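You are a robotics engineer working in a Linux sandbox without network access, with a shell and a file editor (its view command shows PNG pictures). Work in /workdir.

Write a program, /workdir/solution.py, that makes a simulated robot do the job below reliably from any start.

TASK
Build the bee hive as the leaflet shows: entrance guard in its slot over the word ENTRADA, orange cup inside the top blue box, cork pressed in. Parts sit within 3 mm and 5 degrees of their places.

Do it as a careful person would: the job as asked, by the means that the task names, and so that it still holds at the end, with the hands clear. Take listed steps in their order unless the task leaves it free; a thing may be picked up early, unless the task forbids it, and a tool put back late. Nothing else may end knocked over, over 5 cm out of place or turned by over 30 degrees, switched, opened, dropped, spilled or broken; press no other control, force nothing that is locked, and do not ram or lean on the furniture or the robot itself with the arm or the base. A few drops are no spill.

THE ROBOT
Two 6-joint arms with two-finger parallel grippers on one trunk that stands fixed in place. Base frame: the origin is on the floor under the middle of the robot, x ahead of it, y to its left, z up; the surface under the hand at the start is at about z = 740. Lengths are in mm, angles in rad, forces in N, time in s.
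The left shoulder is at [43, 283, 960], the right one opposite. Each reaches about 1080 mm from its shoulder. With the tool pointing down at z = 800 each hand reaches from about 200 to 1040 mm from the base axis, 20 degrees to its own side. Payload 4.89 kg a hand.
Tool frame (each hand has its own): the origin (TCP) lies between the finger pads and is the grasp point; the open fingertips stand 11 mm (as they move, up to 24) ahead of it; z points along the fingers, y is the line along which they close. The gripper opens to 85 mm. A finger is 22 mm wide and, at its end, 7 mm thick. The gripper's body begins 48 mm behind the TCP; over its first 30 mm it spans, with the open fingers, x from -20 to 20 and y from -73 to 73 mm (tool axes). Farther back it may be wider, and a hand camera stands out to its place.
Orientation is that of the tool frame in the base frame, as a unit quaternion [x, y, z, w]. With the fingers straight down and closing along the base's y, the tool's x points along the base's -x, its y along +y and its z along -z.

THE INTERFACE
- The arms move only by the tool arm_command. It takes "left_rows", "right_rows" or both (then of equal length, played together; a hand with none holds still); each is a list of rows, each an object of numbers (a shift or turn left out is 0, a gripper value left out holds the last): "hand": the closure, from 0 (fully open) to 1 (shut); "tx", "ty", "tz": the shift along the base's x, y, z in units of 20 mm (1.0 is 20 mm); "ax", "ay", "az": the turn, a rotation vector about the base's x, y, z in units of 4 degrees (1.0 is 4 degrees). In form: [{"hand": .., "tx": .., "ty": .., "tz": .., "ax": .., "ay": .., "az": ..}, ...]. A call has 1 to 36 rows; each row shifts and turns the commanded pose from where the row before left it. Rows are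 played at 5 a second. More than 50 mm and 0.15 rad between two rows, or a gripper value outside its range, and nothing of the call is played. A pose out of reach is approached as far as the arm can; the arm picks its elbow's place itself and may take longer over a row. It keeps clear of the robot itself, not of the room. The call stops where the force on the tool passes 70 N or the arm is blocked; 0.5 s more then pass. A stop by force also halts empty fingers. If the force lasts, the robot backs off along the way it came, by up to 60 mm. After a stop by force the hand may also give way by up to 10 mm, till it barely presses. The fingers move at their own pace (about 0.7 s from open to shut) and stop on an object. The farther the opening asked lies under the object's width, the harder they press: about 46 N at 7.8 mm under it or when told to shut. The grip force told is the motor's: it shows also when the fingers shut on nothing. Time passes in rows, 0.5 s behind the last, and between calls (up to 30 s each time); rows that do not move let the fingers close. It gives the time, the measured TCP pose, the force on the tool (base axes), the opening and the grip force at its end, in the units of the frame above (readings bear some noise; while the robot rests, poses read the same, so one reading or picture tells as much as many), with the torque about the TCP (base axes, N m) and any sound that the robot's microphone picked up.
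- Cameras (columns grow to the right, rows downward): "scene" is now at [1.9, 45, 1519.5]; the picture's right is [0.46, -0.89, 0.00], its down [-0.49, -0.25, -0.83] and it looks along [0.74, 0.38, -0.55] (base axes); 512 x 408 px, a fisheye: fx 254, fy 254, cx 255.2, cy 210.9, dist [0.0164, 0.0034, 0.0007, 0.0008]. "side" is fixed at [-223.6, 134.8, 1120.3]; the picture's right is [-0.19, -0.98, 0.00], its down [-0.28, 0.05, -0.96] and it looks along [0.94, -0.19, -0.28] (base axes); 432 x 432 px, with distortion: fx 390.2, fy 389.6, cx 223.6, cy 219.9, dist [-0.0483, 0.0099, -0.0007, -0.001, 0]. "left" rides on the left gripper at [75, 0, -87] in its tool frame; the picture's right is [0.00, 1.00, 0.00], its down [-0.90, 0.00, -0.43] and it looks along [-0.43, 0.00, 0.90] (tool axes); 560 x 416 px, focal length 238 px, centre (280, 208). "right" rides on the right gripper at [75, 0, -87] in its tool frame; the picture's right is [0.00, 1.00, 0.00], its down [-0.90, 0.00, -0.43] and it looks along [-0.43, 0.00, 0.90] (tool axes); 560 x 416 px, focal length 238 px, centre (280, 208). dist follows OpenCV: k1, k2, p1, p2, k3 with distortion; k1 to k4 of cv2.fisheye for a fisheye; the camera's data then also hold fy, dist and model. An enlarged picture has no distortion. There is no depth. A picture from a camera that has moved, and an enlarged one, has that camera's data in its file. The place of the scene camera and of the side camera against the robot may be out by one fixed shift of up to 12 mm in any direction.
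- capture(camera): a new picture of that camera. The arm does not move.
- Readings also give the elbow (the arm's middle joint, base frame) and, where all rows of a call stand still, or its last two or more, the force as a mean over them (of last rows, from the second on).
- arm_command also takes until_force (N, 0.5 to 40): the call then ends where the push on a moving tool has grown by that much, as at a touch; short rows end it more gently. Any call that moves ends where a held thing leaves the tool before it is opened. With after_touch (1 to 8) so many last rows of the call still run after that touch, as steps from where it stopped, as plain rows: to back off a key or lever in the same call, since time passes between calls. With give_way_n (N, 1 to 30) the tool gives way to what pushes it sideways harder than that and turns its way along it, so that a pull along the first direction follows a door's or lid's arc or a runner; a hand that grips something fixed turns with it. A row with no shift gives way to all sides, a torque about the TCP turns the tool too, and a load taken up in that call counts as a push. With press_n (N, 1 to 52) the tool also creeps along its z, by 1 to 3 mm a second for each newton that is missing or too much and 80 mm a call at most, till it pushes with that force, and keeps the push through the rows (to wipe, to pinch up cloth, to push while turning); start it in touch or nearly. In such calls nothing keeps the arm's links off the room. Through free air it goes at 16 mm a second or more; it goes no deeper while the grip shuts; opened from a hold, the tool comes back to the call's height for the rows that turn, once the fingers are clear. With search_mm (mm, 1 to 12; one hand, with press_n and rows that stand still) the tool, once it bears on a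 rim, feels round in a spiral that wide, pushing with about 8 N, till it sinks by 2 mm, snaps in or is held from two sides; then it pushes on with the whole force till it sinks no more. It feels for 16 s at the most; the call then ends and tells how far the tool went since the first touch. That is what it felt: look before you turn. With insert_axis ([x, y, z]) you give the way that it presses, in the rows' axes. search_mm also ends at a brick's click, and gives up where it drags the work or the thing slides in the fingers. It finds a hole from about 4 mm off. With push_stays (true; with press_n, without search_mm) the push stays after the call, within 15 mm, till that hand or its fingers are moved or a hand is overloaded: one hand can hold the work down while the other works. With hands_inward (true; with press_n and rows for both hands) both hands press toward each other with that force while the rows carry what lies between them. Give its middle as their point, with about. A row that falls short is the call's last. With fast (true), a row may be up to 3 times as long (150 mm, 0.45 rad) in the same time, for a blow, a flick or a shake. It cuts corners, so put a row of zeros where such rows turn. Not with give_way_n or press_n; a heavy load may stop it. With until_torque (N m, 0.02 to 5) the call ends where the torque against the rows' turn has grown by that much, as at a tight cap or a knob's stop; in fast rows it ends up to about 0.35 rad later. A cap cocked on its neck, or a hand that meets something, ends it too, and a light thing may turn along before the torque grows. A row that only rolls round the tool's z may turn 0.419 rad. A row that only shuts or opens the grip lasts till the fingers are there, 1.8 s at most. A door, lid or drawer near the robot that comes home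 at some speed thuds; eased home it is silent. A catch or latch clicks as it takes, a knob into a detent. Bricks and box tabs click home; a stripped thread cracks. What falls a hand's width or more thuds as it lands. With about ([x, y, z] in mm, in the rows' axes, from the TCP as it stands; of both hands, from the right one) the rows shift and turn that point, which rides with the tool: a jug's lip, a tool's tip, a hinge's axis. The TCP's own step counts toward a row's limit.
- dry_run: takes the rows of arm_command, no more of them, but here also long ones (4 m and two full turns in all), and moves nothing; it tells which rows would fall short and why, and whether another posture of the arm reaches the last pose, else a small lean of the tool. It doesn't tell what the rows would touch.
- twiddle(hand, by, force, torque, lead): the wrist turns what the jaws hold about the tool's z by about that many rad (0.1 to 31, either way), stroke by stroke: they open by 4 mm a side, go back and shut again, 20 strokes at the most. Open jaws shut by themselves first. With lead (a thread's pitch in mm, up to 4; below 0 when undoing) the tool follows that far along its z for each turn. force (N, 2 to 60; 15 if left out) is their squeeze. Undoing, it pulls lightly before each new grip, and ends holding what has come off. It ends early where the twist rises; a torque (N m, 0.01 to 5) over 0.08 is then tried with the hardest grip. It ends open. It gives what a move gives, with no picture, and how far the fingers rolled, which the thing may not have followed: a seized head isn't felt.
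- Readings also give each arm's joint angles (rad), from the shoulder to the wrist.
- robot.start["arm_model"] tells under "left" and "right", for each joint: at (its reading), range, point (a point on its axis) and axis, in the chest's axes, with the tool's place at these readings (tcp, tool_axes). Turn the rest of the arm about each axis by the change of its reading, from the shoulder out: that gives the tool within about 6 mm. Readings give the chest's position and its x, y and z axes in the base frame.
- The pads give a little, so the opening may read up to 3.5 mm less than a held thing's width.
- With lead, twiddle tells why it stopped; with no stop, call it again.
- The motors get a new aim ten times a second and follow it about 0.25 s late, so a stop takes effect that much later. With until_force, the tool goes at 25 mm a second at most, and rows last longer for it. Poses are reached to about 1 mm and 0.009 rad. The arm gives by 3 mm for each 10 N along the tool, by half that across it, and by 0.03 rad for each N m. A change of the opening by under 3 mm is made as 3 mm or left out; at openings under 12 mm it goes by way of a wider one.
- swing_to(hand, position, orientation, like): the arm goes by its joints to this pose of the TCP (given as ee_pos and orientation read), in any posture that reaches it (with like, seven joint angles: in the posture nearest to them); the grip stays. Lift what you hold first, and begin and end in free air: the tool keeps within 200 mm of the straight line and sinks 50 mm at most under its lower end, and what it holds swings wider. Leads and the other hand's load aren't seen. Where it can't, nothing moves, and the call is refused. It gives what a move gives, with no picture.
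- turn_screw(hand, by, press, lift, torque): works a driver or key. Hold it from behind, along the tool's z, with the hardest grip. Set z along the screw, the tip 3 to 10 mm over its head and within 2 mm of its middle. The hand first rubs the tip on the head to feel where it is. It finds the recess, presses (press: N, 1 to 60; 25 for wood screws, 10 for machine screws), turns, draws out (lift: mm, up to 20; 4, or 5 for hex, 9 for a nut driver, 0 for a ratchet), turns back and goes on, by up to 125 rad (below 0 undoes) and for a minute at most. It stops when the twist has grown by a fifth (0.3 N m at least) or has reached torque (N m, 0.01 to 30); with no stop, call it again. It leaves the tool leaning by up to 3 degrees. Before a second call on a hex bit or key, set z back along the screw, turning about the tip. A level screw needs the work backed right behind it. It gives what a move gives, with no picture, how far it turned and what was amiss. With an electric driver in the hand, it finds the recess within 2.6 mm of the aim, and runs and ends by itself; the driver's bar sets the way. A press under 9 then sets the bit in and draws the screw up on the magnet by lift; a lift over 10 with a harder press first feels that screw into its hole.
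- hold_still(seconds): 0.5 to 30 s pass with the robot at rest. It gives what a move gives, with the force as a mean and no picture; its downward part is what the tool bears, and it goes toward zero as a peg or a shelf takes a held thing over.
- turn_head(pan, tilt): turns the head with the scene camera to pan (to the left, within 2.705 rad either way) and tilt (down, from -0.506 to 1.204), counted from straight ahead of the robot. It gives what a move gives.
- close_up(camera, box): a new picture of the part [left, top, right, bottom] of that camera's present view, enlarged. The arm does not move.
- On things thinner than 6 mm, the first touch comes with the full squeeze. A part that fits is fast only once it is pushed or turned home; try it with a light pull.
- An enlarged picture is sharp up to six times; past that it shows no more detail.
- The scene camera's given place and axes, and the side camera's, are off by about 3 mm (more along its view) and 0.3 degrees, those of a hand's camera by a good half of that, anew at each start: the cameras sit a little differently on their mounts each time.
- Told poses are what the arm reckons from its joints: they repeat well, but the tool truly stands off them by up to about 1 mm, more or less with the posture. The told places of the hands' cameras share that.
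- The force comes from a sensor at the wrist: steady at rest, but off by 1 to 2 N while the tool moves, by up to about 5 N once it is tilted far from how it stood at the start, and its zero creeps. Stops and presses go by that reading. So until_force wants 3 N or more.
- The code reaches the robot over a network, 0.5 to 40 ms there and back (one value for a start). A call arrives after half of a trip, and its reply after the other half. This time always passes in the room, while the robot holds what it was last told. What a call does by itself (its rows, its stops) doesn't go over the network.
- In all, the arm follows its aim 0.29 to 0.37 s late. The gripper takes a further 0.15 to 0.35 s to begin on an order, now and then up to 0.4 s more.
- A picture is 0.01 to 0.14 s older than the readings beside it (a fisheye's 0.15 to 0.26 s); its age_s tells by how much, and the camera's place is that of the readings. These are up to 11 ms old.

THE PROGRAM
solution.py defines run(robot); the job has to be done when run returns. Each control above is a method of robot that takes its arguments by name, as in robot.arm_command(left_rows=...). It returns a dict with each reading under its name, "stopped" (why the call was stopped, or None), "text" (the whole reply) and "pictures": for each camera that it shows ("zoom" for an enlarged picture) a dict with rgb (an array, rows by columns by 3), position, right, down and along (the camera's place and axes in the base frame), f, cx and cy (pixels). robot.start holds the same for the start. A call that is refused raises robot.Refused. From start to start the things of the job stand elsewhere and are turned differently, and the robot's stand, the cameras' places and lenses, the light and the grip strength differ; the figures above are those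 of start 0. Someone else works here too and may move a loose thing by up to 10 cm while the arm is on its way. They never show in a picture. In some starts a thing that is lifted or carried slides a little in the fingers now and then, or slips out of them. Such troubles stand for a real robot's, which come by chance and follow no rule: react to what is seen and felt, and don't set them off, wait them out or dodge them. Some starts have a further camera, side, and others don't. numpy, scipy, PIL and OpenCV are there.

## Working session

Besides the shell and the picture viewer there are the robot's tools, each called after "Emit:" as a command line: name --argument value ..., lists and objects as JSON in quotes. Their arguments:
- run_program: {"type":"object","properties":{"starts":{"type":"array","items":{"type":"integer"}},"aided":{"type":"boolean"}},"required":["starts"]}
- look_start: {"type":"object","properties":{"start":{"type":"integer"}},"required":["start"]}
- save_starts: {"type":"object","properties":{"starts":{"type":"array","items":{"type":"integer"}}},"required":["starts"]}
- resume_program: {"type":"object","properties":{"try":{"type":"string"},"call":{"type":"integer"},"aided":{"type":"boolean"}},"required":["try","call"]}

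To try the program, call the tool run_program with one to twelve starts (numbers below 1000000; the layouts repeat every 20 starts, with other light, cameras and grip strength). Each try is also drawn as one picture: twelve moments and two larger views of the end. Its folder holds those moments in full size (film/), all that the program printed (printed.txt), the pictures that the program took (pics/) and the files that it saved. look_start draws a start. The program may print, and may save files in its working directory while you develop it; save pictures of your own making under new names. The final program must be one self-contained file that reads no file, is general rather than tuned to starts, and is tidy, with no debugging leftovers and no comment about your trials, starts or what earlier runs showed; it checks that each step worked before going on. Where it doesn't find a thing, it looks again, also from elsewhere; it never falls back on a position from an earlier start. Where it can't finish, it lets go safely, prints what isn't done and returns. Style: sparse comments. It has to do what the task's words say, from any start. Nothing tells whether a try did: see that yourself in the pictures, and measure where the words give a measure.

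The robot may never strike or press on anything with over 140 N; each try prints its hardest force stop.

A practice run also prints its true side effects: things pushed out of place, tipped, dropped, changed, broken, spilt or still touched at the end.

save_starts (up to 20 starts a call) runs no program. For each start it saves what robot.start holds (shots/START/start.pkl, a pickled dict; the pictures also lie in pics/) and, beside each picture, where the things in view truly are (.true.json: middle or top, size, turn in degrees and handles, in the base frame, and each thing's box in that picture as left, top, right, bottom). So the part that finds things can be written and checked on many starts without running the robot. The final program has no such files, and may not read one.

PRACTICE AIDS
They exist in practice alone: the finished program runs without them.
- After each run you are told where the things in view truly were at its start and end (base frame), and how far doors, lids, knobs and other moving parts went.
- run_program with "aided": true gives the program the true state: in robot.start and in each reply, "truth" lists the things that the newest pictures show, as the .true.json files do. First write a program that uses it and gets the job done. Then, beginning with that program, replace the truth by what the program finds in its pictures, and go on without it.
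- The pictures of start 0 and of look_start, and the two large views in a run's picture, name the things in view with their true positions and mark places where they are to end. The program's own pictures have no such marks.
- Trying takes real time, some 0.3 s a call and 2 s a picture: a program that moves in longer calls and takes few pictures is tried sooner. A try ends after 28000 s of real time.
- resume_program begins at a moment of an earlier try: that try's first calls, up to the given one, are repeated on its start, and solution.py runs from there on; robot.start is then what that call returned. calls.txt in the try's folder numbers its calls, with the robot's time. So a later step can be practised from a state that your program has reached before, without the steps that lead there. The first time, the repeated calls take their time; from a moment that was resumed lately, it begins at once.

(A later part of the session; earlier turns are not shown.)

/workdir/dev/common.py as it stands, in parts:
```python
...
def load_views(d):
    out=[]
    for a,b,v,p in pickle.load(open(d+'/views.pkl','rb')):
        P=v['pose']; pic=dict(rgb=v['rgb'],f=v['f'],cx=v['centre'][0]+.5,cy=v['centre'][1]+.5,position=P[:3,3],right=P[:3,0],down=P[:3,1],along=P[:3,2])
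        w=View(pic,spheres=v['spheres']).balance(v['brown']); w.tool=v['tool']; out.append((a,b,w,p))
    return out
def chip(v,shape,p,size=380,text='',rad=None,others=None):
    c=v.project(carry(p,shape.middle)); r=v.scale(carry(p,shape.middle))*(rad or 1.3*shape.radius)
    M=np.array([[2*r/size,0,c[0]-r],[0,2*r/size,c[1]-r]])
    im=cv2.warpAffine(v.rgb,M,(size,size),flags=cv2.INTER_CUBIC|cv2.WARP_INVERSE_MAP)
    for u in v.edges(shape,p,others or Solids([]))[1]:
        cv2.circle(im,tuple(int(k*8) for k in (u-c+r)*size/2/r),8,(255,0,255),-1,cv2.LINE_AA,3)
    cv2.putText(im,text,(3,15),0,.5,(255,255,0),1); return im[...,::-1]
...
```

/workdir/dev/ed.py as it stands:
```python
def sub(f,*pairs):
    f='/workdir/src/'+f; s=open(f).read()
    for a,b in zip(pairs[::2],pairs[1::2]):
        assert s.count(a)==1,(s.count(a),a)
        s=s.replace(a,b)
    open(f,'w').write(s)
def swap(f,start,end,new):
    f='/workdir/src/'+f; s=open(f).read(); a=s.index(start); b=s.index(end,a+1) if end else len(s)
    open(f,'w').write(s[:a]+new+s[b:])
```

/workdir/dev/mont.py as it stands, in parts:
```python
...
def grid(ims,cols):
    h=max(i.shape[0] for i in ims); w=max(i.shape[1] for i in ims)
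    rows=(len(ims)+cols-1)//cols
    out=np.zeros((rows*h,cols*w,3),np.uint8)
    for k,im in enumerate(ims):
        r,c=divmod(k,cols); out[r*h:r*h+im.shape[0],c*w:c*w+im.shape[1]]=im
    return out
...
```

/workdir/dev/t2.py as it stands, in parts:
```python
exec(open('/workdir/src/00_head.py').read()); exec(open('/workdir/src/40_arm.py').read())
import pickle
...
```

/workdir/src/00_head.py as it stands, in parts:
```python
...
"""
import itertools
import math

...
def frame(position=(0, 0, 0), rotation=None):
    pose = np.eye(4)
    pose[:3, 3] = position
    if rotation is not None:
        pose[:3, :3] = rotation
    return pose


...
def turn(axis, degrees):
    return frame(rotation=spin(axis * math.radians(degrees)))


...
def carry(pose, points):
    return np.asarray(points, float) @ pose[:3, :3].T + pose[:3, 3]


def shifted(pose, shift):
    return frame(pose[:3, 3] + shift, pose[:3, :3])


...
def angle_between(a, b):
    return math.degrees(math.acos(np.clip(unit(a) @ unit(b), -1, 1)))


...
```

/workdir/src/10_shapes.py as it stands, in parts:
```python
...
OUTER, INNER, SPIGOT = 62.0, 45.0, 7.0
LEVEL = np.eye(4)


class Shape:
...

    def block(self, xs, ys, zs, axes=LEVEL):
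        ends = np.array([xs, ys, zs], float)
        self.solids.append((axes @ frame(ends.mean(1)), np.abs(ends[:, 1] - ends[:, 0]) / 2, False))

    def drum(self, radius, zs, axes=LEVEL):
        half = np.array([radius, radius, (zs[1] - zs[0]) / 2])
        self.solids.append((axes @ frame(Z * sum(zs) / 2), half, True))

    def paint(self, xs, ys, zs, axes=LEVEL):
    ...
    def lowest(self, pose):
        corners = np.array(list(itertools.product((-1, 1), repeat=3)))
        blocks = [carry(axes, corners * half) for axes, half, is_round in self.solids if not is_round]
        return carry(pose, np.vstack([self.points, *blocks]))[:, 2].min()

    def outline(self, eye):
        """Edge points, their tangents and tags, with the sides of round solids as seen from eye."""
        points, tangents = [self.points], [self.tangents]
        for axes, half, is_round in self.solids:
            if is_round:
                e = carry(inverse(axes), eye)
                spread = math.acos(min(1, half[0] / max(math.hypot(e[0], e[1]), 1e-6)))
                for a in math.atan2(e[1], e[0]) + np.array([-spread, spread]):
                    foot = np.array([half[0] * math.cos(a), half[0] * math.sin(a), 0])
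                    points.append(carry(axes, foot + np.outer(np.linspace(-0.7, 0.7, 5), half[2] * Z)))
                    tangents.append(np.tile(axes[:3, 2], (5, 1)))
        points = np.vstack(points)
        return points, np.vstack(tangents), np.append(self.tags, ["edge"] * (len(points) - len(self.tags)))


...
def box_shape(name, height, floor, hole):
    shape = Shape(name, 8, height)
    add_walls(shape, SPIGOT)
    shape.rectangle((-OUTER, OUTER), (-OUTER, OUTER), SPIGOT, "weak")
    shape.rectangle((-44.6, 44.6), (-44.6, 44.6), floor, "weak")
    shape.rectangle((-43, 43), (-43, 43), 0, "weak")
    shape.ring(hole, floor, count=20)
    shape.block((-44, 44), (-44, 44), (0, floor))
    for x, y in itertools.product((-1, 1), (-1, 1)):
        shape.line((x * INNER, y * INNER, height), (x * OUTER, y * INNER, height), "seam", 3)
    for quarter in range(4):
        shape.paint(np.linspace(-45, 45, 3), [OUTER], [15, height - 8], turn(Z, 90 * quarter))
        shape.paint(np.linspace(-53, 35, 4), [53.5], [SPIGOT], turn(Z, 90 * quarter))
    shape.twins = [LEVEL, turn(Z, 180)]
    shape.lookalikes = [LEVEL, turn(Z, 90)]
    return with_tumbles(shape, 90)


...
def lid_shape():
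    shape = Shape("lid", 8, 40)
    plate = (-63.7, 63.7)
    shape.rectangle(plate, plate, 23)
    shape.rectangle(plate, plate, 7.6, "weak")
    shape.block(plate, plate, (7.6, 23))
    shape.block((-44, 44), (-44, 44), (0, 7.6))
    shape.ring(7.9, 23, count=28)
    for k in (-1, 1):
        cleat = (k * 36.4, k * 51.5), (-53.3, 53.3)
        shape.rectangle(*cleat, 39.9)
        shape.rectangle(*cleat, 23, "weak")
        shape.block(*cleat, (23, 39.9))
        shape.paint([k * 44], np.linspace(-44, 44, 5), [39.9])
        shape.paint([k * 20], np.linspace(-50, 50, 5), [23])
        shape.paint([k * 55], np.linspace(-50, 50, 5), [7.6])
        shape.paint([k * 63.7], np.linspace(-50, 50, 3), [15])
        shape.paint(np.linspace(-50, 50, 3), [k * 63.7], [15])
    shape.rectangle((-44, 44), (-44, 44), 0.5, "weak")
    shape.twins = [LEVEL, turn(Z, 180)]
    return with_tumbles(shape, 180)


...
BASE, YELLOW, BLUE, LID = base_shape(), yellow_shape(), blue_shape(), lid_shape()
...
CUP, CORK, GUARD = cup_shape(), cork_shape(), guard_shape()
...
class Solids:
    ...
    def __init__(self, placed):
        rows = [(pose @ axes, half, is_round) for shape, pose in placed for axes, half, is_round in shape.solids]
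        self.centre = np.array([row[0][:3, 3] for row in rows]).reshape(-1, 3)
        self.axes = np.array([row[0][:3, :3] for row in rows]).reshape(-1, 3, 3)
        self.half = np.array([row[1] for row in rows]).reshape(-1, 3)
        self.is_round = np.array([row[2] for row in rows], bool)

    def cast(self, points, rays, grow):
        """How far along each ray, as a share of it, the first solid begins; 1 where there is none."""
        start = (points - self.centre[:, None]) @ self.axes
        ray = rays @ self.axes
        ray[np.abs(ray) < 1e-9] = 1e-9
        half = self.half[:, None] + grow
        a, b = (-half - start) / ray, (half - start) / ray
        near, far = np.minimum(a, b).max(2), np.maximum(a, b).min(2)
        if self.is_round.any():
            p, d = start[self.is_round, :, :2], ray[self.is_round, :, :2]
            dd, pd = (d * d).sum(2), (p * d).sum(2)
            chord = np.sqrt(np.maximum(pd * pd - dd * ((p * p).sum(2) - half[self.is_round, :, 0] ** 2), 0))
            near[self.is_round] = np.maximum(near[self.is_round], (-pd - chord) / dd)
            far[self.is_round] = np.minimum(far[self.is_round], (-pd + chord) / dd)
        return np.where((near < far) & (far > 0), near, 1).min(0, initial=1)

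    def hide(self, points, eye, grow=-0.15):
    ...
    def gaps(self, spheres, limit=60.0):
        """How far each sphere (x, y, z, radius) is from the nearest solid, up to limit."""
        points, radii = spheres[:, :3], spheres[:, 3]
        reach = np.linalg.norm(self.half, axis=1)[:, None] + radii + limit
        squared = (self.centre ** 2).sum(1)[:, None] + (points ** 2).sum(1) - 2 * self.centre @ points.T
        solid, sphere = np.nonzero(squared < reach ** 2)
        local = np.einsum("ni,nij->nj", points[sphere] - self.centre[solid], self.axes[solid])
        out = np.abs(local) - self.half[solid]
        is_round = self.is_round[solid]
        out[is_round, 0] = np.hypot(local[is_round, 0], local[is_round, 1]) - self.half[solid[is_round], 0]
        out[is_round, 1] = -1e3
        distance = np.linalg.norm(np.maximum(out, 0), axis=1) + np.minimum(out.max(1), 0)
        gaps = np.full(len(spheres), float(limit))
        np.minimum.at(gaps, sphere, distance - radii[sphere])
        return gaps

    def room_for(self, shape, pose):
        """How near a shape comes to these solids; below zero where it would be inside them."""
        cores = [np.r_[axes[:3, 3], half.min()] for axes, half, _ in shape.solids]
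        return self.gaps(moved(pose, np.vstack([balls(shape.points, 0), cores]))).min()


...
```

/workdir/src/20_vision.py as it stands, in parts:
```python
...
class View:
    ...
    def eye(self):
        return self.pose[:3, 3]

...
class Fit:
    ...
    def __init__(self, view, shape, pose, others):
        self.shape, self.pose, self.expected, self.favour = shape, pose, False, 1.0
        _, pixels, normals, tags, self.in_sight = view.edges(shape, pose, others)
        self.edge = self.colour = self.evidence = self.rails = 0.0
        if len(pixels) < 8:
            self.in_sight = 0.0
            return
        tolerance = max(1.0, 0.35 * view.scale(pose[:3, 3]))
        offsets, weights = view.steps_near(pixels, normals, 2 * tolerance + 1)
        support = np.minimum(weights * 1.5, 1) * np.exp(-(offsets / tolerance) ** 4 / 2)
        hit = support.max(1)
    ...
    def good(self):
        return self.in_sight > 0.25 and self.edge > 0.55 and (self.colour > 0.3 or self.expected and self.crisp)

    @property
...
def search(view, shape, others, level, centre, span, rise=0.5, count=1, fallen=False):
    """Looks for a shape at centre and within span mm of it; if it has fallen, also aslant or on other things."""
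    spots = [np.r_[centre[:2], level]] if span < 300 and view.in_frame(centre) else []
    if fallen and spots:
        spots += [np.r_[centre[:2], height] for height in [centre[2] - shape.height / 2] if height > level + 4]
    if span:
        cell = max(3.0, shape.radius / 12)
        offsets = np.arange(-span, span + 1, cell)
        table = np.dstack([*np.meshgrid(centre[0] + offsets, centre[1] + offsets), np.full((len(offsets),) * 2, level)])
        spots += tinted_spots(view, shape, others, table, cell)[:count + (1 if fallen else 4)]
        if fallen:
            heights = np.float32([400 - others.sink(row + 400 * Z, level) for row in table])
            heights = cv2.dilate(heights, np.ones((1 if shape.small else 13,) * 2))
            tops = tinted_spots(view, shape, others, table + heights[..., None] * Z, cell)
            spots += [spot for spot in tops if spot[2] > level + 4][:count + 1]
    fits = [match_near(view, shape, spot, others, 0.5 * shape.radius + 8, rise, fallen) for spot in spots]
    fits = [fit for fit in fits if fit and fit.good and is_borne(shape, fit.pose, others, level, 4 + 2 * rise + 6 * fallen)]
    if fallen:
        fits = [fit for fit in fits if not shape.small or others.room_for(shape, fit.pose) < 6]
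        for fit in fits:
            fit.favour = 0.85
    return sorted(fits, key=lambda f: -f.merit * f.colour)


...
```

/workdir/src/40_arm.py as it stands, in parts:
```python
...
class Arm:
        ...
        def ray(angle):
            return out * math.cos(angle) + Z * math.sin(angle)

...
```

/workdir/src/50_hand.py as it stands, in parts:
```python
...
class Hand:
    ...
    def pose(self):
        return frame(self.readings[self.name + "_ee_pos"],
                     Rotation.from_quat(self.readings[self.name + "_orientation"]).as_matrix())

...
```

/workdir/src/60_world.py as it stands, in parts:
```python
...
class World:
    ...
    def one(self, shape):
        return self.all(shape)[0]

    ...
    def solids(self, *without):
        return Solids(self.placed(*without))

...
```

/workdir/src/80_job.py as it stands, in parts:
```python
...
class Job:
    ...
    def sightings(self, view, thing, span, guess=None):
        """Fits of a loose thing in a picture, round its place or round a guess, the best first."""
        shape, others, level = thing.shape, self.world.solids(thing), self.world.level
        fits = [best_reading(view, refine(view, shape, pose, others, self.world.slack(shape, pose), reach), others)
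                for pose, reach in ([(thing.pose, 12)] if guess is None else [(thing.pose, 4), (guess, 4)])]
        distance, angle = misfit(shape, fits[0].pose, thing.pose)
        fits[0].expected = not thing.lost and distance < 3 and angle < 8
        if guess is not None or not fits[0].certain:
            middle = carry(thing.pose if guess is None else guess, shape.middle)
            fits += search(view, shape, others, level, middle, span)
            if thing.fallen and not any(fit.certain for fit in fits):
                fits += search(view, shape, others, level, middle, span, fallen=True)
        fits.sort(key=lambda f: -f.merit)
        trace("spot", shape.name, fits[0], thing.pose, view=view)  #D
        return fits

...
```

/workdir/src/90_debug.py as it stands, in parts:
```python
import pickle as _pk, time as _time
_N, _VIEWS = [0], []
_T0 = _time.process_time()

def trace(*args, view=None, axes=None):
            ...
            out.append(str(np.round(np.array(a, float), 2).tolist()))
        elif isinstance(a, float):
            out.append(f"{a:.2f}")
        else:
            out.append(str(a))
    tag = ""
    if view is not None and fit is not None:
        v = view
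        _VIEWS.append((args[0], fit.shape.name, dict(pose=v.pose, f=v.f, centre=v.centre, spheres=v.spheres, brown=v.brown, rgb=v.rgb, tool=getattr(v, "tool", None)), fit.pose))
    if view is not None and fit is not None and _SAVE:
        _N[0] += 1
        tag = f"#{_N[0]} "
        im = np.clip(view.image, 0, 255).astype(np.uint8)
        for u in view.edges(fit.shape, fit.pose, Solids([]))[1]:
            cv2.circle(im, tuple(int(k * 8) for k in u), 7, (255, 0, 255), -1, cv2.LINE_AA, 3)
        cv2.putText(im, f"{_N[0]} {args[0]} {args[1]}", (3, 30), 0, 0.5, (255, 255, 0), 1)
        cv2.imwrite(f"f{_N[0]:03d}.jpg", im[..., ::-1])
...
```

View /workdir/runs/021_start67/film.png

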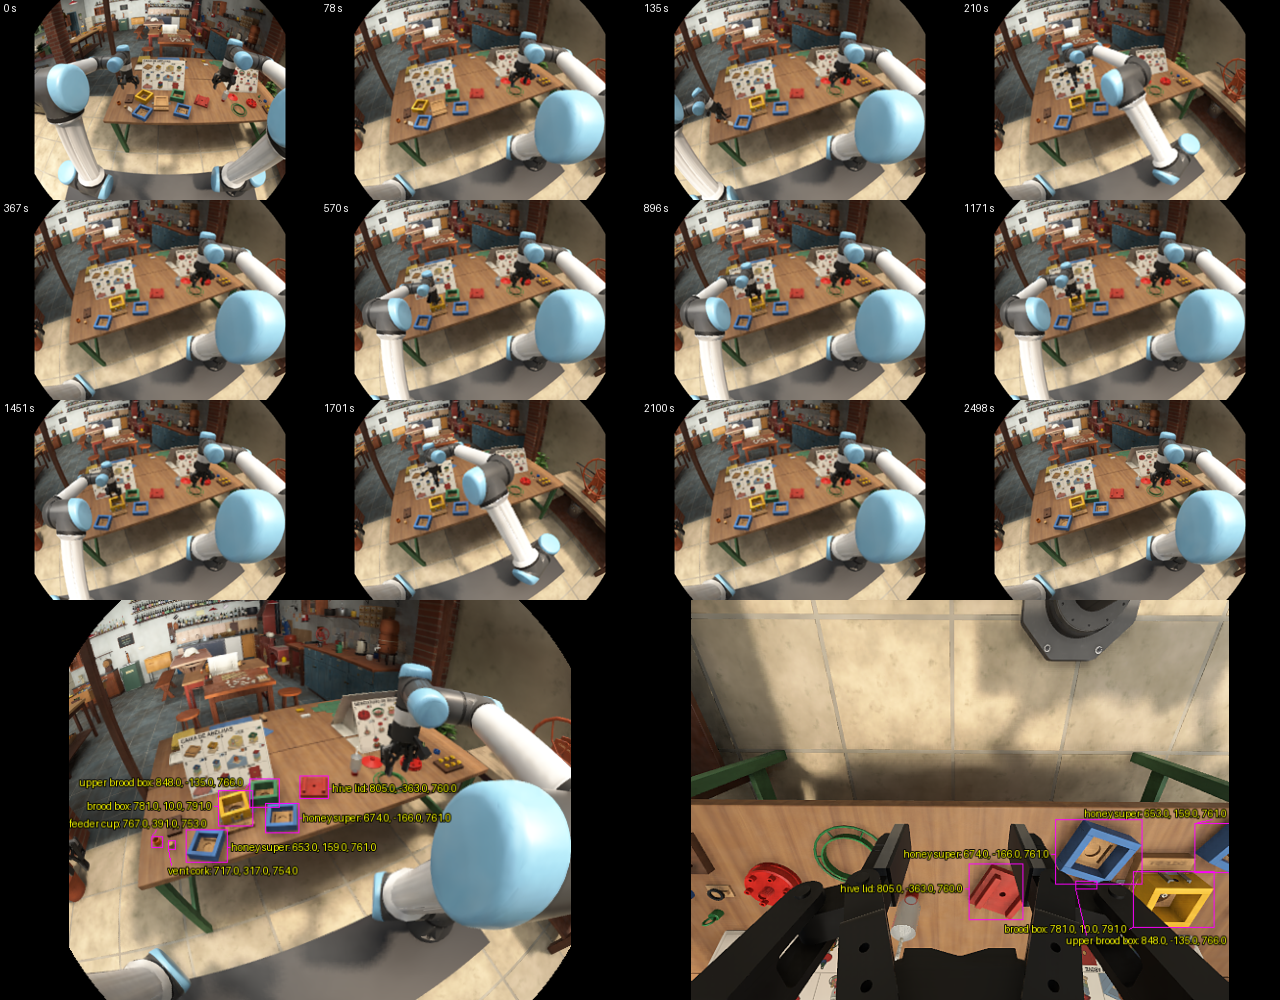

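```bash
cd /workdir && cat dev/chips.py; grep -E "spot guard" runs/021_start67/trace.txt | sed -n 5,22p | cut -c1-130; echo; grep -E "spot guard" runs/021_start68/trace.txt | sed -n 6,16p | cut -c1-130
```

```text
# chips.py RUN n1 n2 ... : enlarged overlays of trace pictures
exec(open('/workdir/dev/common.py').read())
args=sys.argv[1:]; ims=[]
for a in args:
    if '_' in a: V=load_views(glob.glob('/workdir/runs/'+a+'*')[0]); continue
    k=int(a); w,name,v,p=V[k-1]; s=next(s for s in TS.values() if s.name==name) if name!='base' else BASE
    ims.append(chip(v,s,p,300,f'{k} {w}',rad=1.7*s.radius if s.radius<40 else None))
cv2.imwrite('/workdir/view/a.png',grid(ims,min(5,len(ims))))
c37 26s #32 spot guard [[688.8, 256.2, 739.3] yaw 178.7 tilt 37.8 e0.95 c0.91 s1.00 m26] d[-0.3, 0.3, -0.0] w[0.0, 0.0, -0.4]
c62 29s #40 spot guard [[707.2, 266.3, 756.2] yaw -90.8 tilt 90.0 e0.84 c0.85 s1.00 m19] d[-4.1, -2.8, -0.4] w[-4.4, -68.9, 57.9]
c63 29s #41 spot guard [[689.2, 256.2, 740.2] yaw 179.2 tilt 37.7 e0.93 c0.86 s1.00 m37] d[-0.0, 0.3, 0.9] w[0.1, -0.0, 0.1]
c77 39s #45 spot guard [[757.4, 2.8, 781.7] yaw 55.7 tilt 29.8 e0.74 c0.75 s1.00 m11] d[-8.7, -21.3, 5.6] w[-20.7, 34.3, 145.5]
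c78 41s #46 spot guard [[757.6, 2.8, 779.8] yaw 55.7 tilt 30.4 e0.73 c0.78 s1.00 m21] d[-8.3, -21.0, 3.5] w[-20.3, 35.5, 145.5]
c81 47s #49 spot guard [[754.9, 13.4, 762.4] yaw -121.6 tilt 14.8 e0.91 c0.89 s0.90 m17] d[-1.2, 5.3, -14.1] w[-17.6, 66.9, 165.7]
c82 48s #50 spot guard [[755.2, 13.3, 762.1] yaw -121.4 tilt 14.9 e0.87 c0.89 s0.89 m21] d[-1.0, 5.2, -14.4] w[-17.7, 67.0, 165.9]
c91 57s #52 spot guard [[758.1, 14.6, 769.5] yaw 75.2 tilt 46.3 e0.72 c0.78 s0.77 m8] d[-11.0, 0.9, 1.4] w[-53.4, 2.4, -153.1]
c92 58s #53 spot guard [[767.1, 15.2, 801.1] yaw 70.8 tilt 120.7 e0.73 c0.99 s1.00 m15] d[0.0, -2.2, 6.6] w[-129.8, 48.3, -94.3]
c104 66s #54 spot guard [[762.0, 12.6, 800.4] yaw 71.4 tilt 120.7 e0.85 c0.98 s1.00 m17] d[6.6, -12.7, 0.6] w[4.5, -1.2, 0.6]
c105 69s #55 spot guard [[761.2, 12.9, 798.8] yaw 70.8 tilt 119.7 e0.80 c0.99 s1.00 m23] d[6.0, -12.5, -0.6] w[5.5, -2.6, 0.0]
c116 69s #57 spot guard [[770.8, 17.1, 800.3] yaw 69.9 tilt 124.8 e0.88 c0.96 s1.00 m19] d[-2.7, -6.6, 0.4] w[2.9, 4.5, -0.6]
c117 72s #58 spot guard [[770.2, 17.5, 797.5] yaw 69.5 tilt 124.6 e0.76 c0.99 s0.96 m19] d[-3.4, -6.4, -2.3] w[3.1, 4.3, -1.1]
c129 81s #59 spot guard [[764.0, 18.0, 794.3] yaw 70.3 tilt 95.7 e0.89 c0.79 s1.00 m16] d[8.4, 9.6, 7.5] w[-22.8, -22.5, 2.4]
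c130 83s #60 spot guard [[763.6, 17.6, 793.6] yaw 69.9 tilt 92.5 e0.77 c0.75 s1.00 m18] d[8.2, 9.2, 7.9] w[-22.4, -26.0, 1.7]
c134 93s #62 spot guard [[762.1, 7.5, 777.1] yaw -109.2 tilt 90.8 e0.74 c0.74 s0.75 m13] d[-1.4, -9.7, -15.9] w[-167.1, 60.1, 4.1]
c135 96s #63 spot guard [[762.1, 9.5, 774.2] yaw -109.1 tilt 90.6 e0.69 c0.74 s0.76 m13] d[-1.3, -7.7, -18.6] w[-166.8, 59.7, 3.7]
c141 107s #64 spot guard [[761.3, 19.6, 774.9] yaw -109.9 tilt 89.0 e0.75 c0.70 s0.77 m18] d[-1.0, 9.8, 1.4] w[-0.9, -1.4, -0.8]

c75 35s #33 spot guard [[583.6, 122.6, 784.6] yaw 95.2 tilt 93.0 e0.92 c0.71 s1.00 m17] d[-22.7, 31.4, -19.6] w[123.0, 21.7, 118.4
c76 38s #34 spot guard [[583.0, 123.8, 771.1] yaw 96.1 tilt 118.4 e1.00 c0.89 s0.97 m35] d[-25.9, 33.1, -42.4] w[-151.4, -7.6, -90
c79 39s #40 spot guard [[583.5, 124.2, 771.6] yaw 96.1 tilt 118.6 e0.99 c0.93 s0.88 m38] d[0.4, 0.3, 0.5] w[-0.5, 0.2, 0.0]
c95 43s #44 spot guard [[732.9, 49.0, 744.3] yaw -3.1 tilt 90.7 e0.83 c0.67 s0.51 m8] d[131.6, -54.9, -16.5] w[-99.0, -124.3, 64.7
c96 45s #45 spot guard [[733.4, 49.0, 742.9] yaw -4.2 tilt 93.7 e0.70 c0.59 s0.53 m11] d[131.8, -55.0, -19.1] w[-103.0, -126.7, 66
c98 51s #49 spot guard [[732.0, 46.4, 740.5] yaw -15.1 tilt 100.9 e0.77 c0.70 s0.44 m10] d[-1.1, -2.7, -2.0] w[-5.5, 7.3, -6.8]
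c99 53s #50 spot guard [[733.7, 46.3, 741.8] yaw -17.5 tilt 106.4 e0.68 c0.68 s0.47 m9] d[-0.5, -3.3, -2.7] w[-11.1, 9.5, -5.0]
c101 58s #51 spot guard [[735.1, 45.7, 740.4] yaw -17.0 tilt 107.8 e0.76 c0.68 s0.46 m9] d[0.5, -0.3, -0.9] w[-0.6, -0.3, 1.0]
c102 60s #52 spot guard [[735.4, 45.3, 738.9] yaw -16.3 tilt 107.0 e0.73 c0.62 s0.46 m12] d[0.8, -0.6, -2.2] w[0.1, -0.4, 1.0]
c104 66s #54 spot guard [[734.7, 45.4, 739.1] yaw -17.1 tilt 106.7 e0.80 c0.70 s0.45 m10] d[-0.1, 0.1, 0.2] w[-0.1, -0.3, -0.8]
c105 67s #55 spot guard [[735.3, 45.2, 738.7] yaw -16.5 tilt 106.7 e0.77 c0.68 s0.44 m13] d[0.1, -0.1, -0.3] w[-0.1, 0.2, -0.1]
```

```bash
cd /workdir && python3 dev/chips.py 021_start67 45 46 50 53 55 58 60 63 64 021_start68 34 44 45 50 55 40
```

```text
(no output)
```

View /workdir/view/a.png

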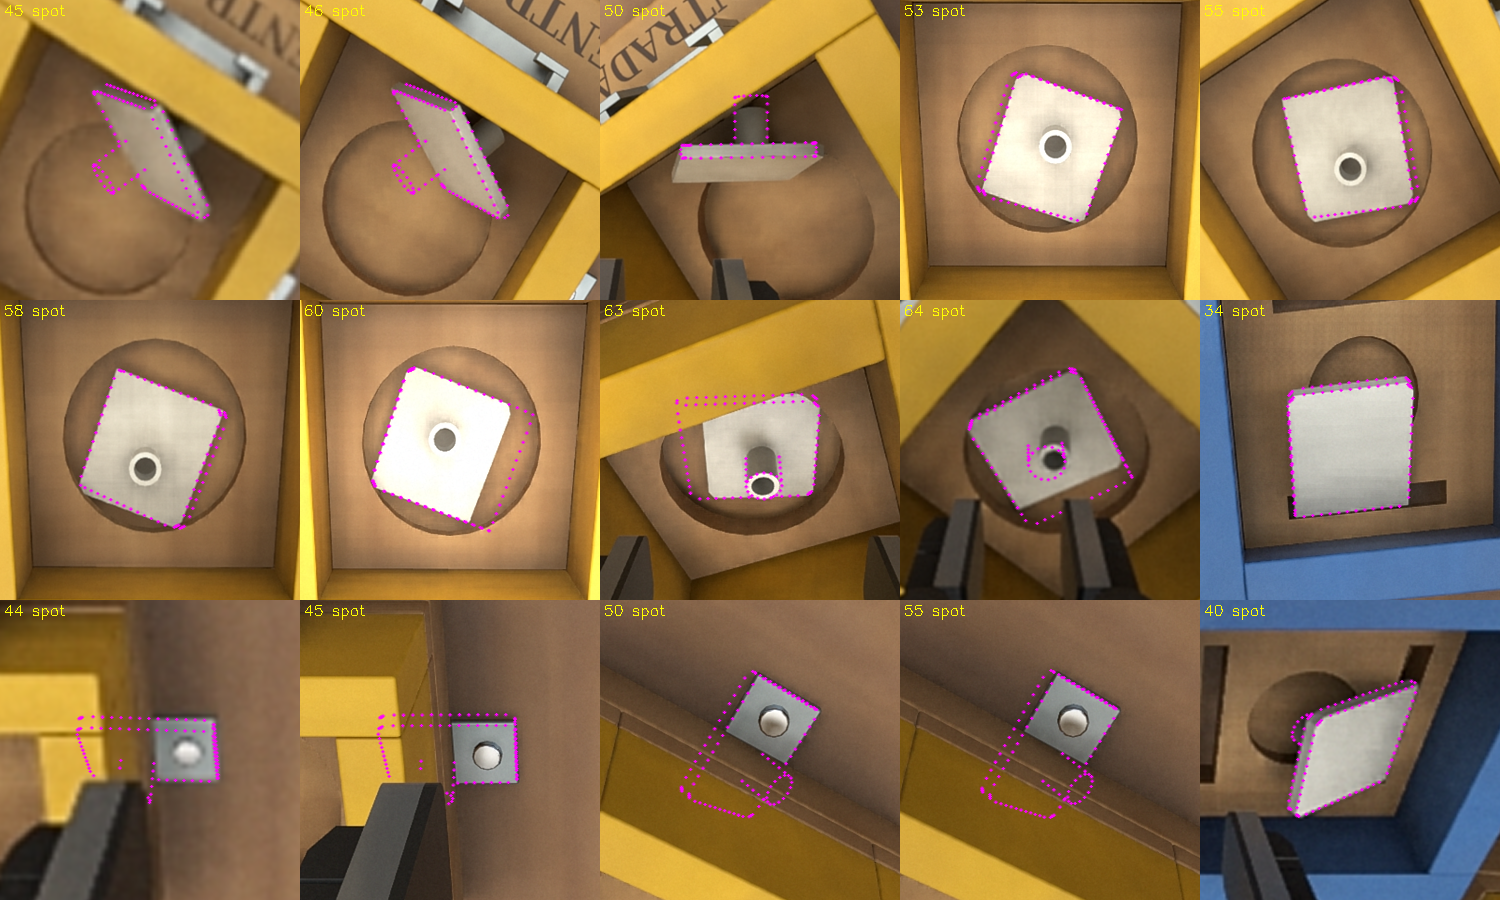

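```bash
cd /workdir && cat > /tmp/e7.py <<'EOF'
exec(open('/workdir/dev/ed.py').read())
sub('10_shapes.py','''    def block(self, xs, ys, zs, axes=LEVEL):
        ends = np.array([xs, ys, zs], float)
        self.solids.append((axes @ frame(ends.mean(1)), np.abs(ends[:, 1] - ends[:, 0]) / 2, False))
''','''    def block(self, xs, ys, zs, axes=LEVEL, bore=0.0):
        ends = np.array([xs, ys, zs], float)
        self.solids.append(Solid(axes @ frame(ends.mean(1)), np.abs(ends[:, 1] - ends[:, 0]) / 2, False, bore))
''','''        self.solids.append((axes @ frame(Z * sum(zs) / 2), half, True))
''','''        self.solids.append(Solid(axes @ frame(Z * sum(zs) / 2), half, True, 0.0))
''','''LEVEL = np.eye(4)
''','''LEVEL = np.eye(4)
Solid = collections.namedtuple("Solid", "axes half is_round bore")
''','''        blocks = [carry(axes, corners * half) for axes, half, is_round in self.solids if not is_round]
''','''        blocks = [carry(solid.axes, corners * solid.half) for solid in self.solids if not solid.is_round]
''','''        for axes, half, is_round in self.solids:
            if is_round:''','''        for axes, half, is_round, _ in self.solids:
            if is_round:''','''    shape.block((-44, 44), (-44, 44), (0, floor))
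''','''    shape.block((-44, 44), (-44, 44), (0, floor), bore=hole)
''','''    shape.block(plate, plate, (7.6, 23))
    shape.block((-44, 44), (-44, 44), (0, 7.6))
''','''    shape.block(plate, plate, (7.6, 23), bore=7.9)
    shape.block((-44, 44), (-44, 44), (0, 7.6), bore=7.9)
''','''        rows = [(pose @ axes, half, is_round) for shape, pose in placed for axes, half, is_round in shape.solids]
        self.centre = np.array([row[0][:3, 3] for row in rows]).reshape(-1, 3)
        self.axes = np.array([row[0][:3, :3] for row in rows]).reshape(-1, 3, 3)
        self.half = np.array([row[1] for row in rows]).reshape(-1, 3)
        self.is_round = np.array([row[2] for row in rows], bool)
''','''        solids = [solid for shape, _ in placed for solid in shape.solids]
        poses = np.reshape([pose @ solid.axes for shape, pose in placed for solid in shape.solids], (-1, 4, 4))
        self.centre, self.axes = poses[:, :3, 3].copy(), poses[:, :3, :3].copy()
        self.half = np.reshape([solid.half for solid in solids], (-1, 3))
        self.is_round = np.array([solid.is_round for solid in solids], bool)
        self.bore = np.array([solid.bore for solid in solids])
''','''        return np.where((near < far) & (far > 0), near, 1).min(0, initial=1)
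''','''        hit = (near < far) & (far > 0)
        i, j = np.nonzero(hit & (self.bore > 0)[:, None])
        ends = [start[i, j, :2] + np.maximum(share[i, j, None], 0) * ray[i, j, :2] for share in (near, far)]
        hit[i, j] = np.linalg.norm(ends, axis=2).max(0) > self.bore[i] - grow
        return np.where(hit, near, 1).min(0, initial=1)
''','''        is_round = self.is_round[solid]
        out[is_round, 0] = np.hypot(local[is_round, 0], local[is_round, 1]) - self.half[solid[is_round], 0]
        out[is_round, 1] = -1e3
''','''        is_round, bore, off_axis = self.is_round[solid], self.bore[solid], np.hypot(local[:, 0], local[:, 1])
        out[is_round, 0] = (off_axis - self.half[solid, 0])[is_round]
        out[is_round, 1] = -1e3
        out[:, 0] = np.maximum(out[:, 0], np.where(bore > 0, bore - off_axis, -1e3))
''','''        cores = [np.r_[axes[:3, 3], half.min()] for axes, half, _ in shape.solids]
''','''        cores = [np.r_[solid.axes[:3, 3], solid.half.min()] for solid in shape.solids if not solid.bore]
''')
sub('00_head.py','import itertools\n','import collections\nimport itertools\n')
EOF
python3 /tmp/e7.py; cat dev/t6.py; grep -E "check yellow|camera" runs/021_start67/trace.txt | cut -c1-150;  grep -E "check yellow|camera" runs/021_start68/trace.txt | cut -c1-150; for s in 65 70; do echo == $s; grep -E "DROP|TROUBLE|plan |drag|STOP" runs/021_start$s/trace.txt | grep -v purpose | cut -c1-170; done
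```

```text
# small parts in stored hand views: is the true pose found from a poor guess?
exec(open('/workdir/dev/common.py').read())
rng=np.random.default_rng(0); bad=[]; stat={}
job=Job.__new__(Job)
for d in sorted(glob.glob('runs/'+sys.argv[1]+'*/views.pkl')):
    d=d[:-10]; s=int(d.split('start')[1]); truth=shot(s%20,'left')[1]; seen=set()
    for k,(w,n,v,p) in enumerate(load_views(d)):
        sh={'guard':GUARD,'cork':CORK,'cup':CUP}.get(n)
        if w!='spot' or sh is None or n not in sys.argv[2]: continue
        P=next((P for q,P in truth if q is sh),None)
        if P is None: continue
        key=(n,tuple(np.round(v.eye/15)),round(v.f/50))
        f=refine(v,sh,P,Solids([]),flat_slack(1.5),4)
        if key in seen or f.edge<0.6 or f.in_sight<0.5 or f.colour<0.15 or misfit(sh,f.pose,P)[0]>4 or v.scale(P[:3,3])<0.65: continue
        seen.add(key)
        job.world=World(); t=job.world.one(sh); t.lost=True
        t.pose=frame(np.r_[carry(P,sh.middle)[:2]+rng.normal(0,5,2),740])@turn(Z,rng.uniform(0,360))@sh.rests[rng.integers(len(sh.rests))]
        close=v.f>300; t0=time.time()
        g=job.sightings(v,t,0 if close else 150,t.pose if close else None)[0]
        e=misfit(sh,g.pose,f.pose); ok=e[0]<3 and e[1]<8 and g.sure
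        stat.setdefault((n,close),[]).append((ok,e[0]<12,g.edge,time.time()-t0))
        if not ok and (close or e[0]>12):
            print(d[5:],k+1,n,close,np.round(e,1),f'e{g.edge:.2f} c{g.colour:.2f} m{g.merit:.0f} true e{f.edge:.2f} c{f.colour:.2f} m{f.merit:.0f} s{f.in_sight:.2f}')
            bad+=[chip(v,sh,g.pose,250,f'{d[5:]} {k+1}',rad=45),chip(v,sh,f.pose,250,'true',rad=45)]
for k,r in stat.items(): r=np.array(r); print(k,len(r),'ok',r[:,0].sum(),'near',r[:,1].sum(),'edge',np.percentile(r[:,2],[0,10,50]).round(2),'t',r[:,3].mean().round(1))
if bad: cv2.imwrite('view/a.png',grid(bad[:24],6))
c16 22s camera left [0.32, 1.18, -1.66] [0.0, -0.04, -0.03] [785.09, 9.47, 739.92, -90.11] cost 1.89
c25 23s camera right [0.21, 0.63, -0.75] [0.05, 0.05, 0.03] [784.78, 9.09, 740.04, -90.14] cost 1.15
c58 27s #39 check yellow box [[784.4, 10.0, 764.2] yaw -90.1 tilt 0.0 e0.92 c0.95 s0.87 m73 r14] d[-0.4, -0.6, 0.1] w[-0.2, 0.1, 0.1]
c16 22s camera left [0.01, 1.2, 0.08] [-0.04, 0.01, 0.01] [734.74, 9.63, 739.95, -90.05] cost 0.79
c25 23s camera right [-0.75, -1.04, 2.63] [-0.13, -0.05, -0.01] [736.27, 10.18, 740.14, -89.93] cost 2.45
c56 26s #28 check yellow box [[734.8, 9.1, 764.2] yaw -90.3 tilt 0.2 e0.93 c0.98 s0.88 m81 r19] d[0.4, 0.1, 0.2] w[0.2, -0.1, -0.2]
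== 65
c29 24s plan guard [left cost 2.3 later None drop 14.0 place lean 19 cam 180 at [721.0, 10.0, 776.0]] from [920.0, 419.0, 739.0] lean 19
c32 25s plan cup [left cost 0.8 later None drop 0.0 place lean 0 cam 135 at [786.0, 10.0, 894.0]] from [689.0, 317.0, 739.0] lean 0
c35 26s plan cork [left cost 0.5 later 1.0584855728239693 drop 0.0 place lean 15 cam -150 at [641.0, 424.0, 740.0]] from [903.0, 25.0, 739.0] lean 15
c43 27s plan cork [left cost 0.5 later 1.0584855728239693 drop 0.0 place lean 15 cam -150 at [641.0, 424.0, 740.0]] from [903.0, 25.0, 740.0] lean 15
c47 28s plan cork [right cost 0.6 later 1.204026852316902 drop 0.0 place lean 15 cam 165 at [671.0, -386.0, 740.0]] from [932.0, -47.0, 739.0] lean 15
c66 29s plan yellow box [left cost 0.1 later None drop 0.0 place lean 0 cam 180 at [786.0, 10.0, 764.0]] from [901.0, 152.0, 740.0] lean 0
c93 30s plan guard [left cost 2.3 later None drop 14.0 place lean 19 cam -180 at [722.0, 9.0, 776.0]] from [920.0, 419.0, 739.0] lean 19
c106 31s DROP guard [776.25, 205.73, 855.94]
c111 40s plan guard [left cost 7.4 later 2.279625812504044 drop 0.0 place lean 52 cam -150 at [653.0, 430.0, 741.0]] from [736.0, 327.0, 768.0] lean 38
c130 41s plan guard [left cost 2.3 later None drop 14.0 place lean 19 cam -180 at [722.0, 9.0, 776.0]] from [653.0, 430.0, 741.0] lean 19
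c146 42s DROP guard [700.09, 26.45, 850.17]
c151 49s plan guard [left cost 6.6 later 2.279625812504044 drop 0.0 place lean 52 cam -150 at [653.0, 430.0, 741.0]] from [662.0, 26.0, 769.0] lean 38
c170 50s plan guard [left cost 2.3 later None drop 14.0 place lean 19 cam -180 at [722.0, 9.0, 776.0]] from [653.0, 430.0, 741.0] lean 19
c186 51s DROP guard [690.44, 262.95, 835.51]
c191 53s plan guard [left cost 6.6 later None drop 0.0 place lean 45 cam -180 at [722.0, 9.0, 776.0]] from [687.0, 269.0, 740.0] lean 45
c211 54s plan green box [right cost 0.2 later None drop 0.0 place lean 0 cam -180 at [787.0, 9.0, 809.0]] from [846.0, -134.0, 739.0] lean 0
c233 55s plan blue box [left cost 0.1 later None drop 0.0 place lean 0 cam 180 at [786.0, 10.0, 854.0]] from [682.0, 164.0, 739.0] lean 0
c268 57s plan blue box [right cost 0.1 later None drop 0.0 place lean 0 cam -180 at [785.0, 9.0, 889.0]] from [669.0, -219.0, 740.0] lean 0
c291 58s plan cup [left cost 0.8 later None drop 0.0 place lean 0 cam 135 at [787.0, 10.0, 894.0]] from [689.0, 317.0, 739.0] lean 0
c308 59s DROP cup [800.1, 264.32, 847.86]
c313 59s plan cup [left cost 0.9 later None drop 0.0 place lean 0 cam 135 at [786.0, 9.0, 895.0]] from [795.0, 242.0, 739.0] lean 0
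c326 60s DROP cup [844.17, 268.52, 845.84]
c331 61s plan cup [left cost 3.8 later 0.7893951580370697 drop 0.0 place lean 45 cam 180 at [671.0, 304.0, 740.0]] from [848.0, 216.0, 758.0] lean 45
c335 73s plan cup [left cost 0.2 later 4.672342910324541 drop 0.0 place lean 0 cam 150 at [682.0, 207.0, 758.0]] from [847.0, 240.0, 757.0] lean 0
c355 75s plan cup [left cost 3.6 later 0.7890682834452241 drop 0.0 place lean 45 cam 180 at [671.0, 274.0, 740.0]] from [682.0, 207.0, 758.0] lean 45
c376 76s plan cup [left cost 0.8 later None drop 0.0 place lean 0 cam 135 at [786.0, 9.0, 895.0]] from [671.0, 274.0, 740.0] lean 0
c397 76s plan lid [right cost 0.2 later None drop 0.0 place lean 0 cam -180 at [785.0, 9.0, 924.0]] from [880.0, -307.0, 740.0] lean 0
c420 78s plan cork [right cost 1.2 later None drop 0.0 place lean 0 cam -150 at [786.0, 10.0, 938.0]] from [671.0, -386.0, 740.0] lean 0
c435 78s DROP cork [675.24, -16.68, 851.65]
c443 93s plan cork [left cost 5.5 later 4.869243144019469 drop 0.0 place lean 45 cam -180 at [685.0, 274.0, 752.0]] from [666.0, 31.0, 768.0] lean 45
c464 94s plan cork [left cost 3.8 later 1.019931126694697 drop 0.0 place lean 60 cam -135 at [671.0, 304.0, 740.0]] from [685.0, 274.0, 752.0] lean 30
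c484 95s plan cork [left cost 1.0 later None drop 0.0 place lean 0 cam 150 at [786.0, 10.0, 938.0]] from [671.0, 304.0, 740.0] lean 0
c501 96s DROP cork [770.63, 250.54, 839.73]
c506 110s plan cork [left cost 5.5 later 4.903166103763751 drop 0.0 place lean 60 cam 180 at [625.0, 154.0, 752.0]] from [807.0, 211.0, 767.0] lean 30
c525 112s plan cork [left cost 3.8 later 1.035838272108829 drop 0.0 place lean 60 cam -165 at [641.0, 184.0, 740.0]] from [625.0, 154.0, 752.0] lean 30
c546 113s plan cork [left cost 1.0 later None drop 0.0 place lean 0 cam 150 at [785.0, 10.0, 938.0]] from [641.0, 184.0, 740.0] lean 0
c562 114s DROP cork [675.51, 15.5, 847.31]
c569 130s plan cork [left cost 5.6 later 4.869243144019469 drop 0.0 place lean 45 cam -180 at [685.0, 274.0, 752.0]] from [629.0, 59.0, 768.0] lean 45
c590 132s plan cork [left cost 3.8 later 1.015710231242188 drop 0.0 place lean 60 cam -135 at [671.0, 304.0, 740.0]] from [685.0, 274.0, 752.0] lean 30
c610 133s plan cork [left cost 1.0 later None drop 0.0 place lean 0 cam 150 at [785.0, 10.0, 938.0]] from [671.0, 304.0, 740.0] lean 0
== 70
c28 35s plan guard [right cost 0.6 later 2.3038700956594136 drop 0.0 place lean 12 cam -60 at [875.0, -334.0, 741.0]] from [840.0, -38.0, 740.0] lean 12
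c50 36s plan cup [left cost 0.8 later None drop 0.0 place lean 0 cam 135 at [736.0, -40.0, 894.0]] from [749.0, 347.0, 739.0] lean 0
c53 37s plan cork [left cost 1.0 later None drop 0.0 place lean 0 cam 150 at [736.0, -40.0, 937.0]] from [577.0, 300.0, 740.0] lean 0
c53 37s plan yellow box [left cost 0.1 later None drop 0.0 place lean 0 cam 180 at [736.0, -40.0, 764.0]] from [836.0, 129.0, 739.0] lean 0
c74 38s plan guard [right cost 2.3 later None drop 14.0 place lean 19 cam 180 at [671.0, -39.0, 776.0]] from [875.0, -334.0, 741.0] lean 19
c91 41s DROP guard [668.32, 49.96, 855.69]
c97 51s plan guard [left cost 2.1 later 5.590784685386572 drop 0.0 place lean 0 cam -150 at [636.0, 308.0, 742.0]] from [726.0, 106.0, 742.0] lean 0
c115 52s plan guard [left cost 5.6 later None drop 0.0 place lean 45 cam 180 at [671.0, -39.0, 776.0]] from [636.0, 308.0, 742.0] lean 45
c133 54s DROP guard [665.64, 144.69, 861.39]
c138 62s plan guard [left cost 7.2 later None drop 0.0 place lean 45 cam 180 at [671.0, -39.0, 776.0]] from [648.0, 135.0, 754.0] lean 45
c152 63s DROP guard [654.04, -19.09, 849.19]
c158 72s plan guard [left cost 9.7 later 2.38541604138984 drop 0.0 place lean 56 cam -88 at [586.0, 374.0, 741.0]] from [559.0, -4.0, 755.0] lean 58
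c178 73s plan guard [left cost 2.4 later None drop 13.0 place lean 10 cam -0 at [671.0, -39.0, 776.0]] from [586.0, 374.0, 741.0] lean 28
c202 75s plan green box [right cost 0.1 later None drop 0.0 place lean 0 cam 180 at [736.0, -39.0, 810.0]] from [778.0, -201.0, 739.0] lean 0
c223 75s plan blue box [right cost 0.1 later None drop 0.0 place lean 0 cam 180 at [736.0, -40.0, 855.0]] from [598.0, -209.0, 739.0] lean 0
c248 76s plan blue box [left cost 0.2 later None drop 0.0 place lean 0 cam 180 at [736.0, -40.0, 889.0]] from [633.0, 172.0, 740.0] lean 0
c256 77s plan blue box [left cost 0.1 later None drop 0.0 place lean 0 cam 180 at [736.0, -39.0, 889.0]] from [632.0, 171.0, 739.0] lean 0
c267 78s STOP left stopped in row 3 (left hand): the held thing left the tool; the commanded pose is now the measured one [0.4, 0.5, 0.5] [644.7, 169.5, 853.7] 532.70
c267 78s TROUBLE blue box stopped on the way
c271 79s plan blue box [left cost 0.1 later None drop 0.0 place lean 0 cam 180 at [736.0, -39.0, 889.0]] from [645.0, 129.0, 739.0] lean 0
c292 80s plan cup [left cost 0.8 later None drop 0.0 place lean 0 cam 135 at [736.0, -40.0, 894.0]] from [749.0, 347.0, 739.0] lean 0
c306 80s DROP cup [700.2, 213.6, 833.04]
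c311 81s plan cup [left cost 0.8 later None drop 0.0 place lean 0 cam 135 at [736.0, -40.0, 894.0]] from [696.0, 217.0, 740.0] lean 0
c324 81s DROP cup [722.04, 197.04, 838.66]
c329 82s plan cup [left cost 0.8 later None drop 0.0 place lean 0 cam 135 at [736.0, -40.0, 894.0]] from [712.0, 208.0, 740.0] lean 0
c349 83s plan lid [right cost 0.1 later None drop 0.0 place lean 0 cam 180 at [736.0, -39.0, 925.0]] from [720.0, -386.0, 739.0] lean 0
c372 84s plan cork [left cost 1.0 later None drop 0.0 place lean 0 cam 150 at [736.0, -39.0, 938.0]] from [577.0, 300.0, 740.0] lean 0
c390 85s DROP cork [736.22, 190.08, 830.91]
c395 91s plan cork [left cost 3.9 later 1.0097045119709895 drop 0.0 place lean 60 cam -165 at [628.0, 308.0, 740.0]] from [718.0, 203.0, 751.0] lean 30
c414 95s plan cork [left cost 1.0 later None drop 0.0 place lean 0 cam 150 at [736.0, -39.0, 937.0]] from [628.0, 308.0, 740.0] lean 0
c429 95s DROP cork [755.92, 199.68, 825.34]
c434 113s plan cork [left cost 0.1 later 4.900499421039473 drop 0.0 place lean 0 cam 180 at [614.0, 128.0, 752.0]] from [778.0, 151.0, 751.0] lean 0
c452 117s plan cork [left cost 3.8 later 1.0097045119709895 drop 0.0 place lean 45 cam 180 at [628.0, 308.0, 740.0]] from [614.0, 128.0, 752.0] lean 45
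c472 118s plan cork [left cost 1.0 later None drop 0.0 place lean 0 cam 150 at [736.0, -39.0, 937.0]] from [628.0, 308.0, 740.0] lean 0
c487 119s DROP cork [739.34, 214.04, 828.3]
c508 156s plan cork [left cost 3.9 later 1.0097045119709895 drop 0.0 place lean 60 cam -165 at [628.0, 308.0, 740.0]] from [1025.0, 383.0, 751.0] lean 30
c527 158s plan cork [left cost 1.0 later None drop 0.0 place lean 0 cam 150 at [736.0, -39.0, 937.0]] from [628.0, 308.0, 740.0] lean 0
```

```bash
cd /workdir && cat > /tmp/e8.py <<'EOF'
exec(open('/workdir/dev/ed.py').read())
sub('90_debug.py','''tool=getattr(v, "tool", None)), fit.pose))''','''tool=getattr(v, "tool", None),
                                                      world=[(t.pose, t.placed, t.lost, t.fallen) for t in _JOB[0].world.things] if _JOB else None), fit.pose))''',
'''_N, _VIEWS = [0], []
''','''_N, _VIEWS, _JOB = [0], [], []
_prepare = Job.prepare
Job.prepare = lambda self: (_JOB.append(self), _prepare(self))[1]
''')
sub('80_job.py','''        fits.sort(key=lambda f: -f.merit)
''','''        for fit in fits:
            fit.possible = min(others.room_for(shape, fit.pose), shape.lowest(fit.pose) - level) > -5
        fits.sort(key=lambda f: -f.merit)
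''')
sub('20_vision.py','''        self.shape, self.pose, self.expected, self.favour = shape, pose, False, 1.0
''','''        self.shape, self.pose, self.expected, self.possible, self.favour = shape, pose, False, True, 1.0
''','''        return self.in_sight > 0.25 and self.edge > 0.55 and (self.colour > 0.3 or self.expected and self.crisp)
''','''        return (self.possible and self.in_sight > 0.25 and self.edge > 0.55
                and (self.colour > 0.3 or self.expected and self.crisp))
''')
s=open('/workdir/dev/common.py').read()
s=s.replace("w.tool=v['tool']; out","w.tool=v['tool']; w.world=v.get('world'); out")
open('/workdir/dev/common.py','w').write(s)
EOF
python3 /tmp/e8.py; cat > dev/t8.py <<'EOF'
# fallen guard inside the yellow box (run 021_67) and the base's tab (021_68)
exec(open('/workdir/dev/common.py').read())
job=Job.__new__(Job); ims=[]
cases=[('021_start67',(785,9.3,-90.1),[45,46,49,50,52,53,55,58,60,63,64]),('021_start68',(735.3,9.6,-90),[44,45,50,55])]
for run,(x,y,a),ks in cases:
    V=load_views('runs/'+run)
    for k in ks:
        w,n,v,p=V[k-1]; job.world=W=World(); B=frame((x,y,740))@turn(Z,a); W.one(BASE).pose=B; W.one(YELLOW).pose=shifted(B,24*Z)
        t=W.one(GUARD); t.lost=t.fallen=True; t.pose=p; t0=time.time(); close=v.f>300
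        fits=job.sightings(v,t,0 if close else 200,p if close else None); g=fits[0]
        print(k,close,np.round(carry(g.pose,GUARD.middle)),f'tilt {angle_between(g.pose[:3,2],Z):.0f} e{g.edge:.2f} c{g.colour:.2f} s{g.in_sight:.2f} m{g.merit:.0f} sure {g.sure} room {W.solids(t).room_for(GUARD,g.pose):.1f} {time.time()-t0:.0f}s',[round(f.merit) for f in fits],flush=True)
        ims.append(chip(v,GUARD,g.pose,300,f'{k}',rad=50,others=W.solids(t)))
cv2.imwrite('view/a.png',grid(ims,5))
EOF
python3 dev/t8.py
```

```text
45 False [ 962. -105.  756.] tilt 90 e0.83 c0.69 s1.00 m15 sure True room 60.0 7s [15, 13, 12, 8, -98, -98]
46 True [756.  14. 785.] tilt 65 e0.76 c0.75 s1.00 m22 sure True room -1.9 2s [22, 21, 21]
49 False [754.  19. 784.] tilt 15 e0.91 c0.89 s0.90 m20 sure True room -4.5 0s [20]
50 True [754.  19. 783.] tilt 15 e0.87 c0.88 s0.90 m21 sure True room -4.3 1s [21, 21]
52 False [785.   5. 765.] tilt 90 e0.98 c0.99 s0.93 m21 sure True room -2.1 9s [21, 11, 10, 4, -98]
53 True [785.   4. 763.] tilt 90 e1.00 c0.99 s0.70 m35 sure True room -1.1 3s [35, 17, 17]
55 True [782.   9. 763.] tilt 90 e1.00 c0.99 s0.71 m35 sure True room -1.3 2s [35, 23, 23, -98]
58 True [788.  15. 763.] tilt 90 e1.00 c0.99 s0.66 m33 sure True room -1.4 3s [33, 33, 18, 18]
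60 True [784.  10. 793.] tilt 92 e0.77 c0.75 s1.00 m18 sure True room 12.2 2s [18, 18]
63 True [784.  17. 763.] tilt 89 e0.73 c0.65 s0.76 m14 sure True room -1.4 4s [14, 13, 13]
64 False [782.   9. 763.] tilt 89 e0.89 c0.97 s0.73 m24 sure True room -1.4 6s [24, 18, 9, -98]
44 False [734.  71. 744.] tilt 90 e0.83 c0.67 s0.51 m-99 sure False room -10.8 3s [-99, -99, -99]
45 True [736.  71. 738.] tilt 95 e0.77 c0.60 s0.53 m-99 sure False room -10.7 1s [-99, -99]
50 True [736.  67. 734.] tilt 107 e0.71 c0.67 s0.46 m-99 sure False room -11.0 1s [-99, -99]
55 True [736.  66. 732.] tilt 107 e0.77 c0.68 s0.44 m-99 sure False room -11.0 2s [-99, -99]
```

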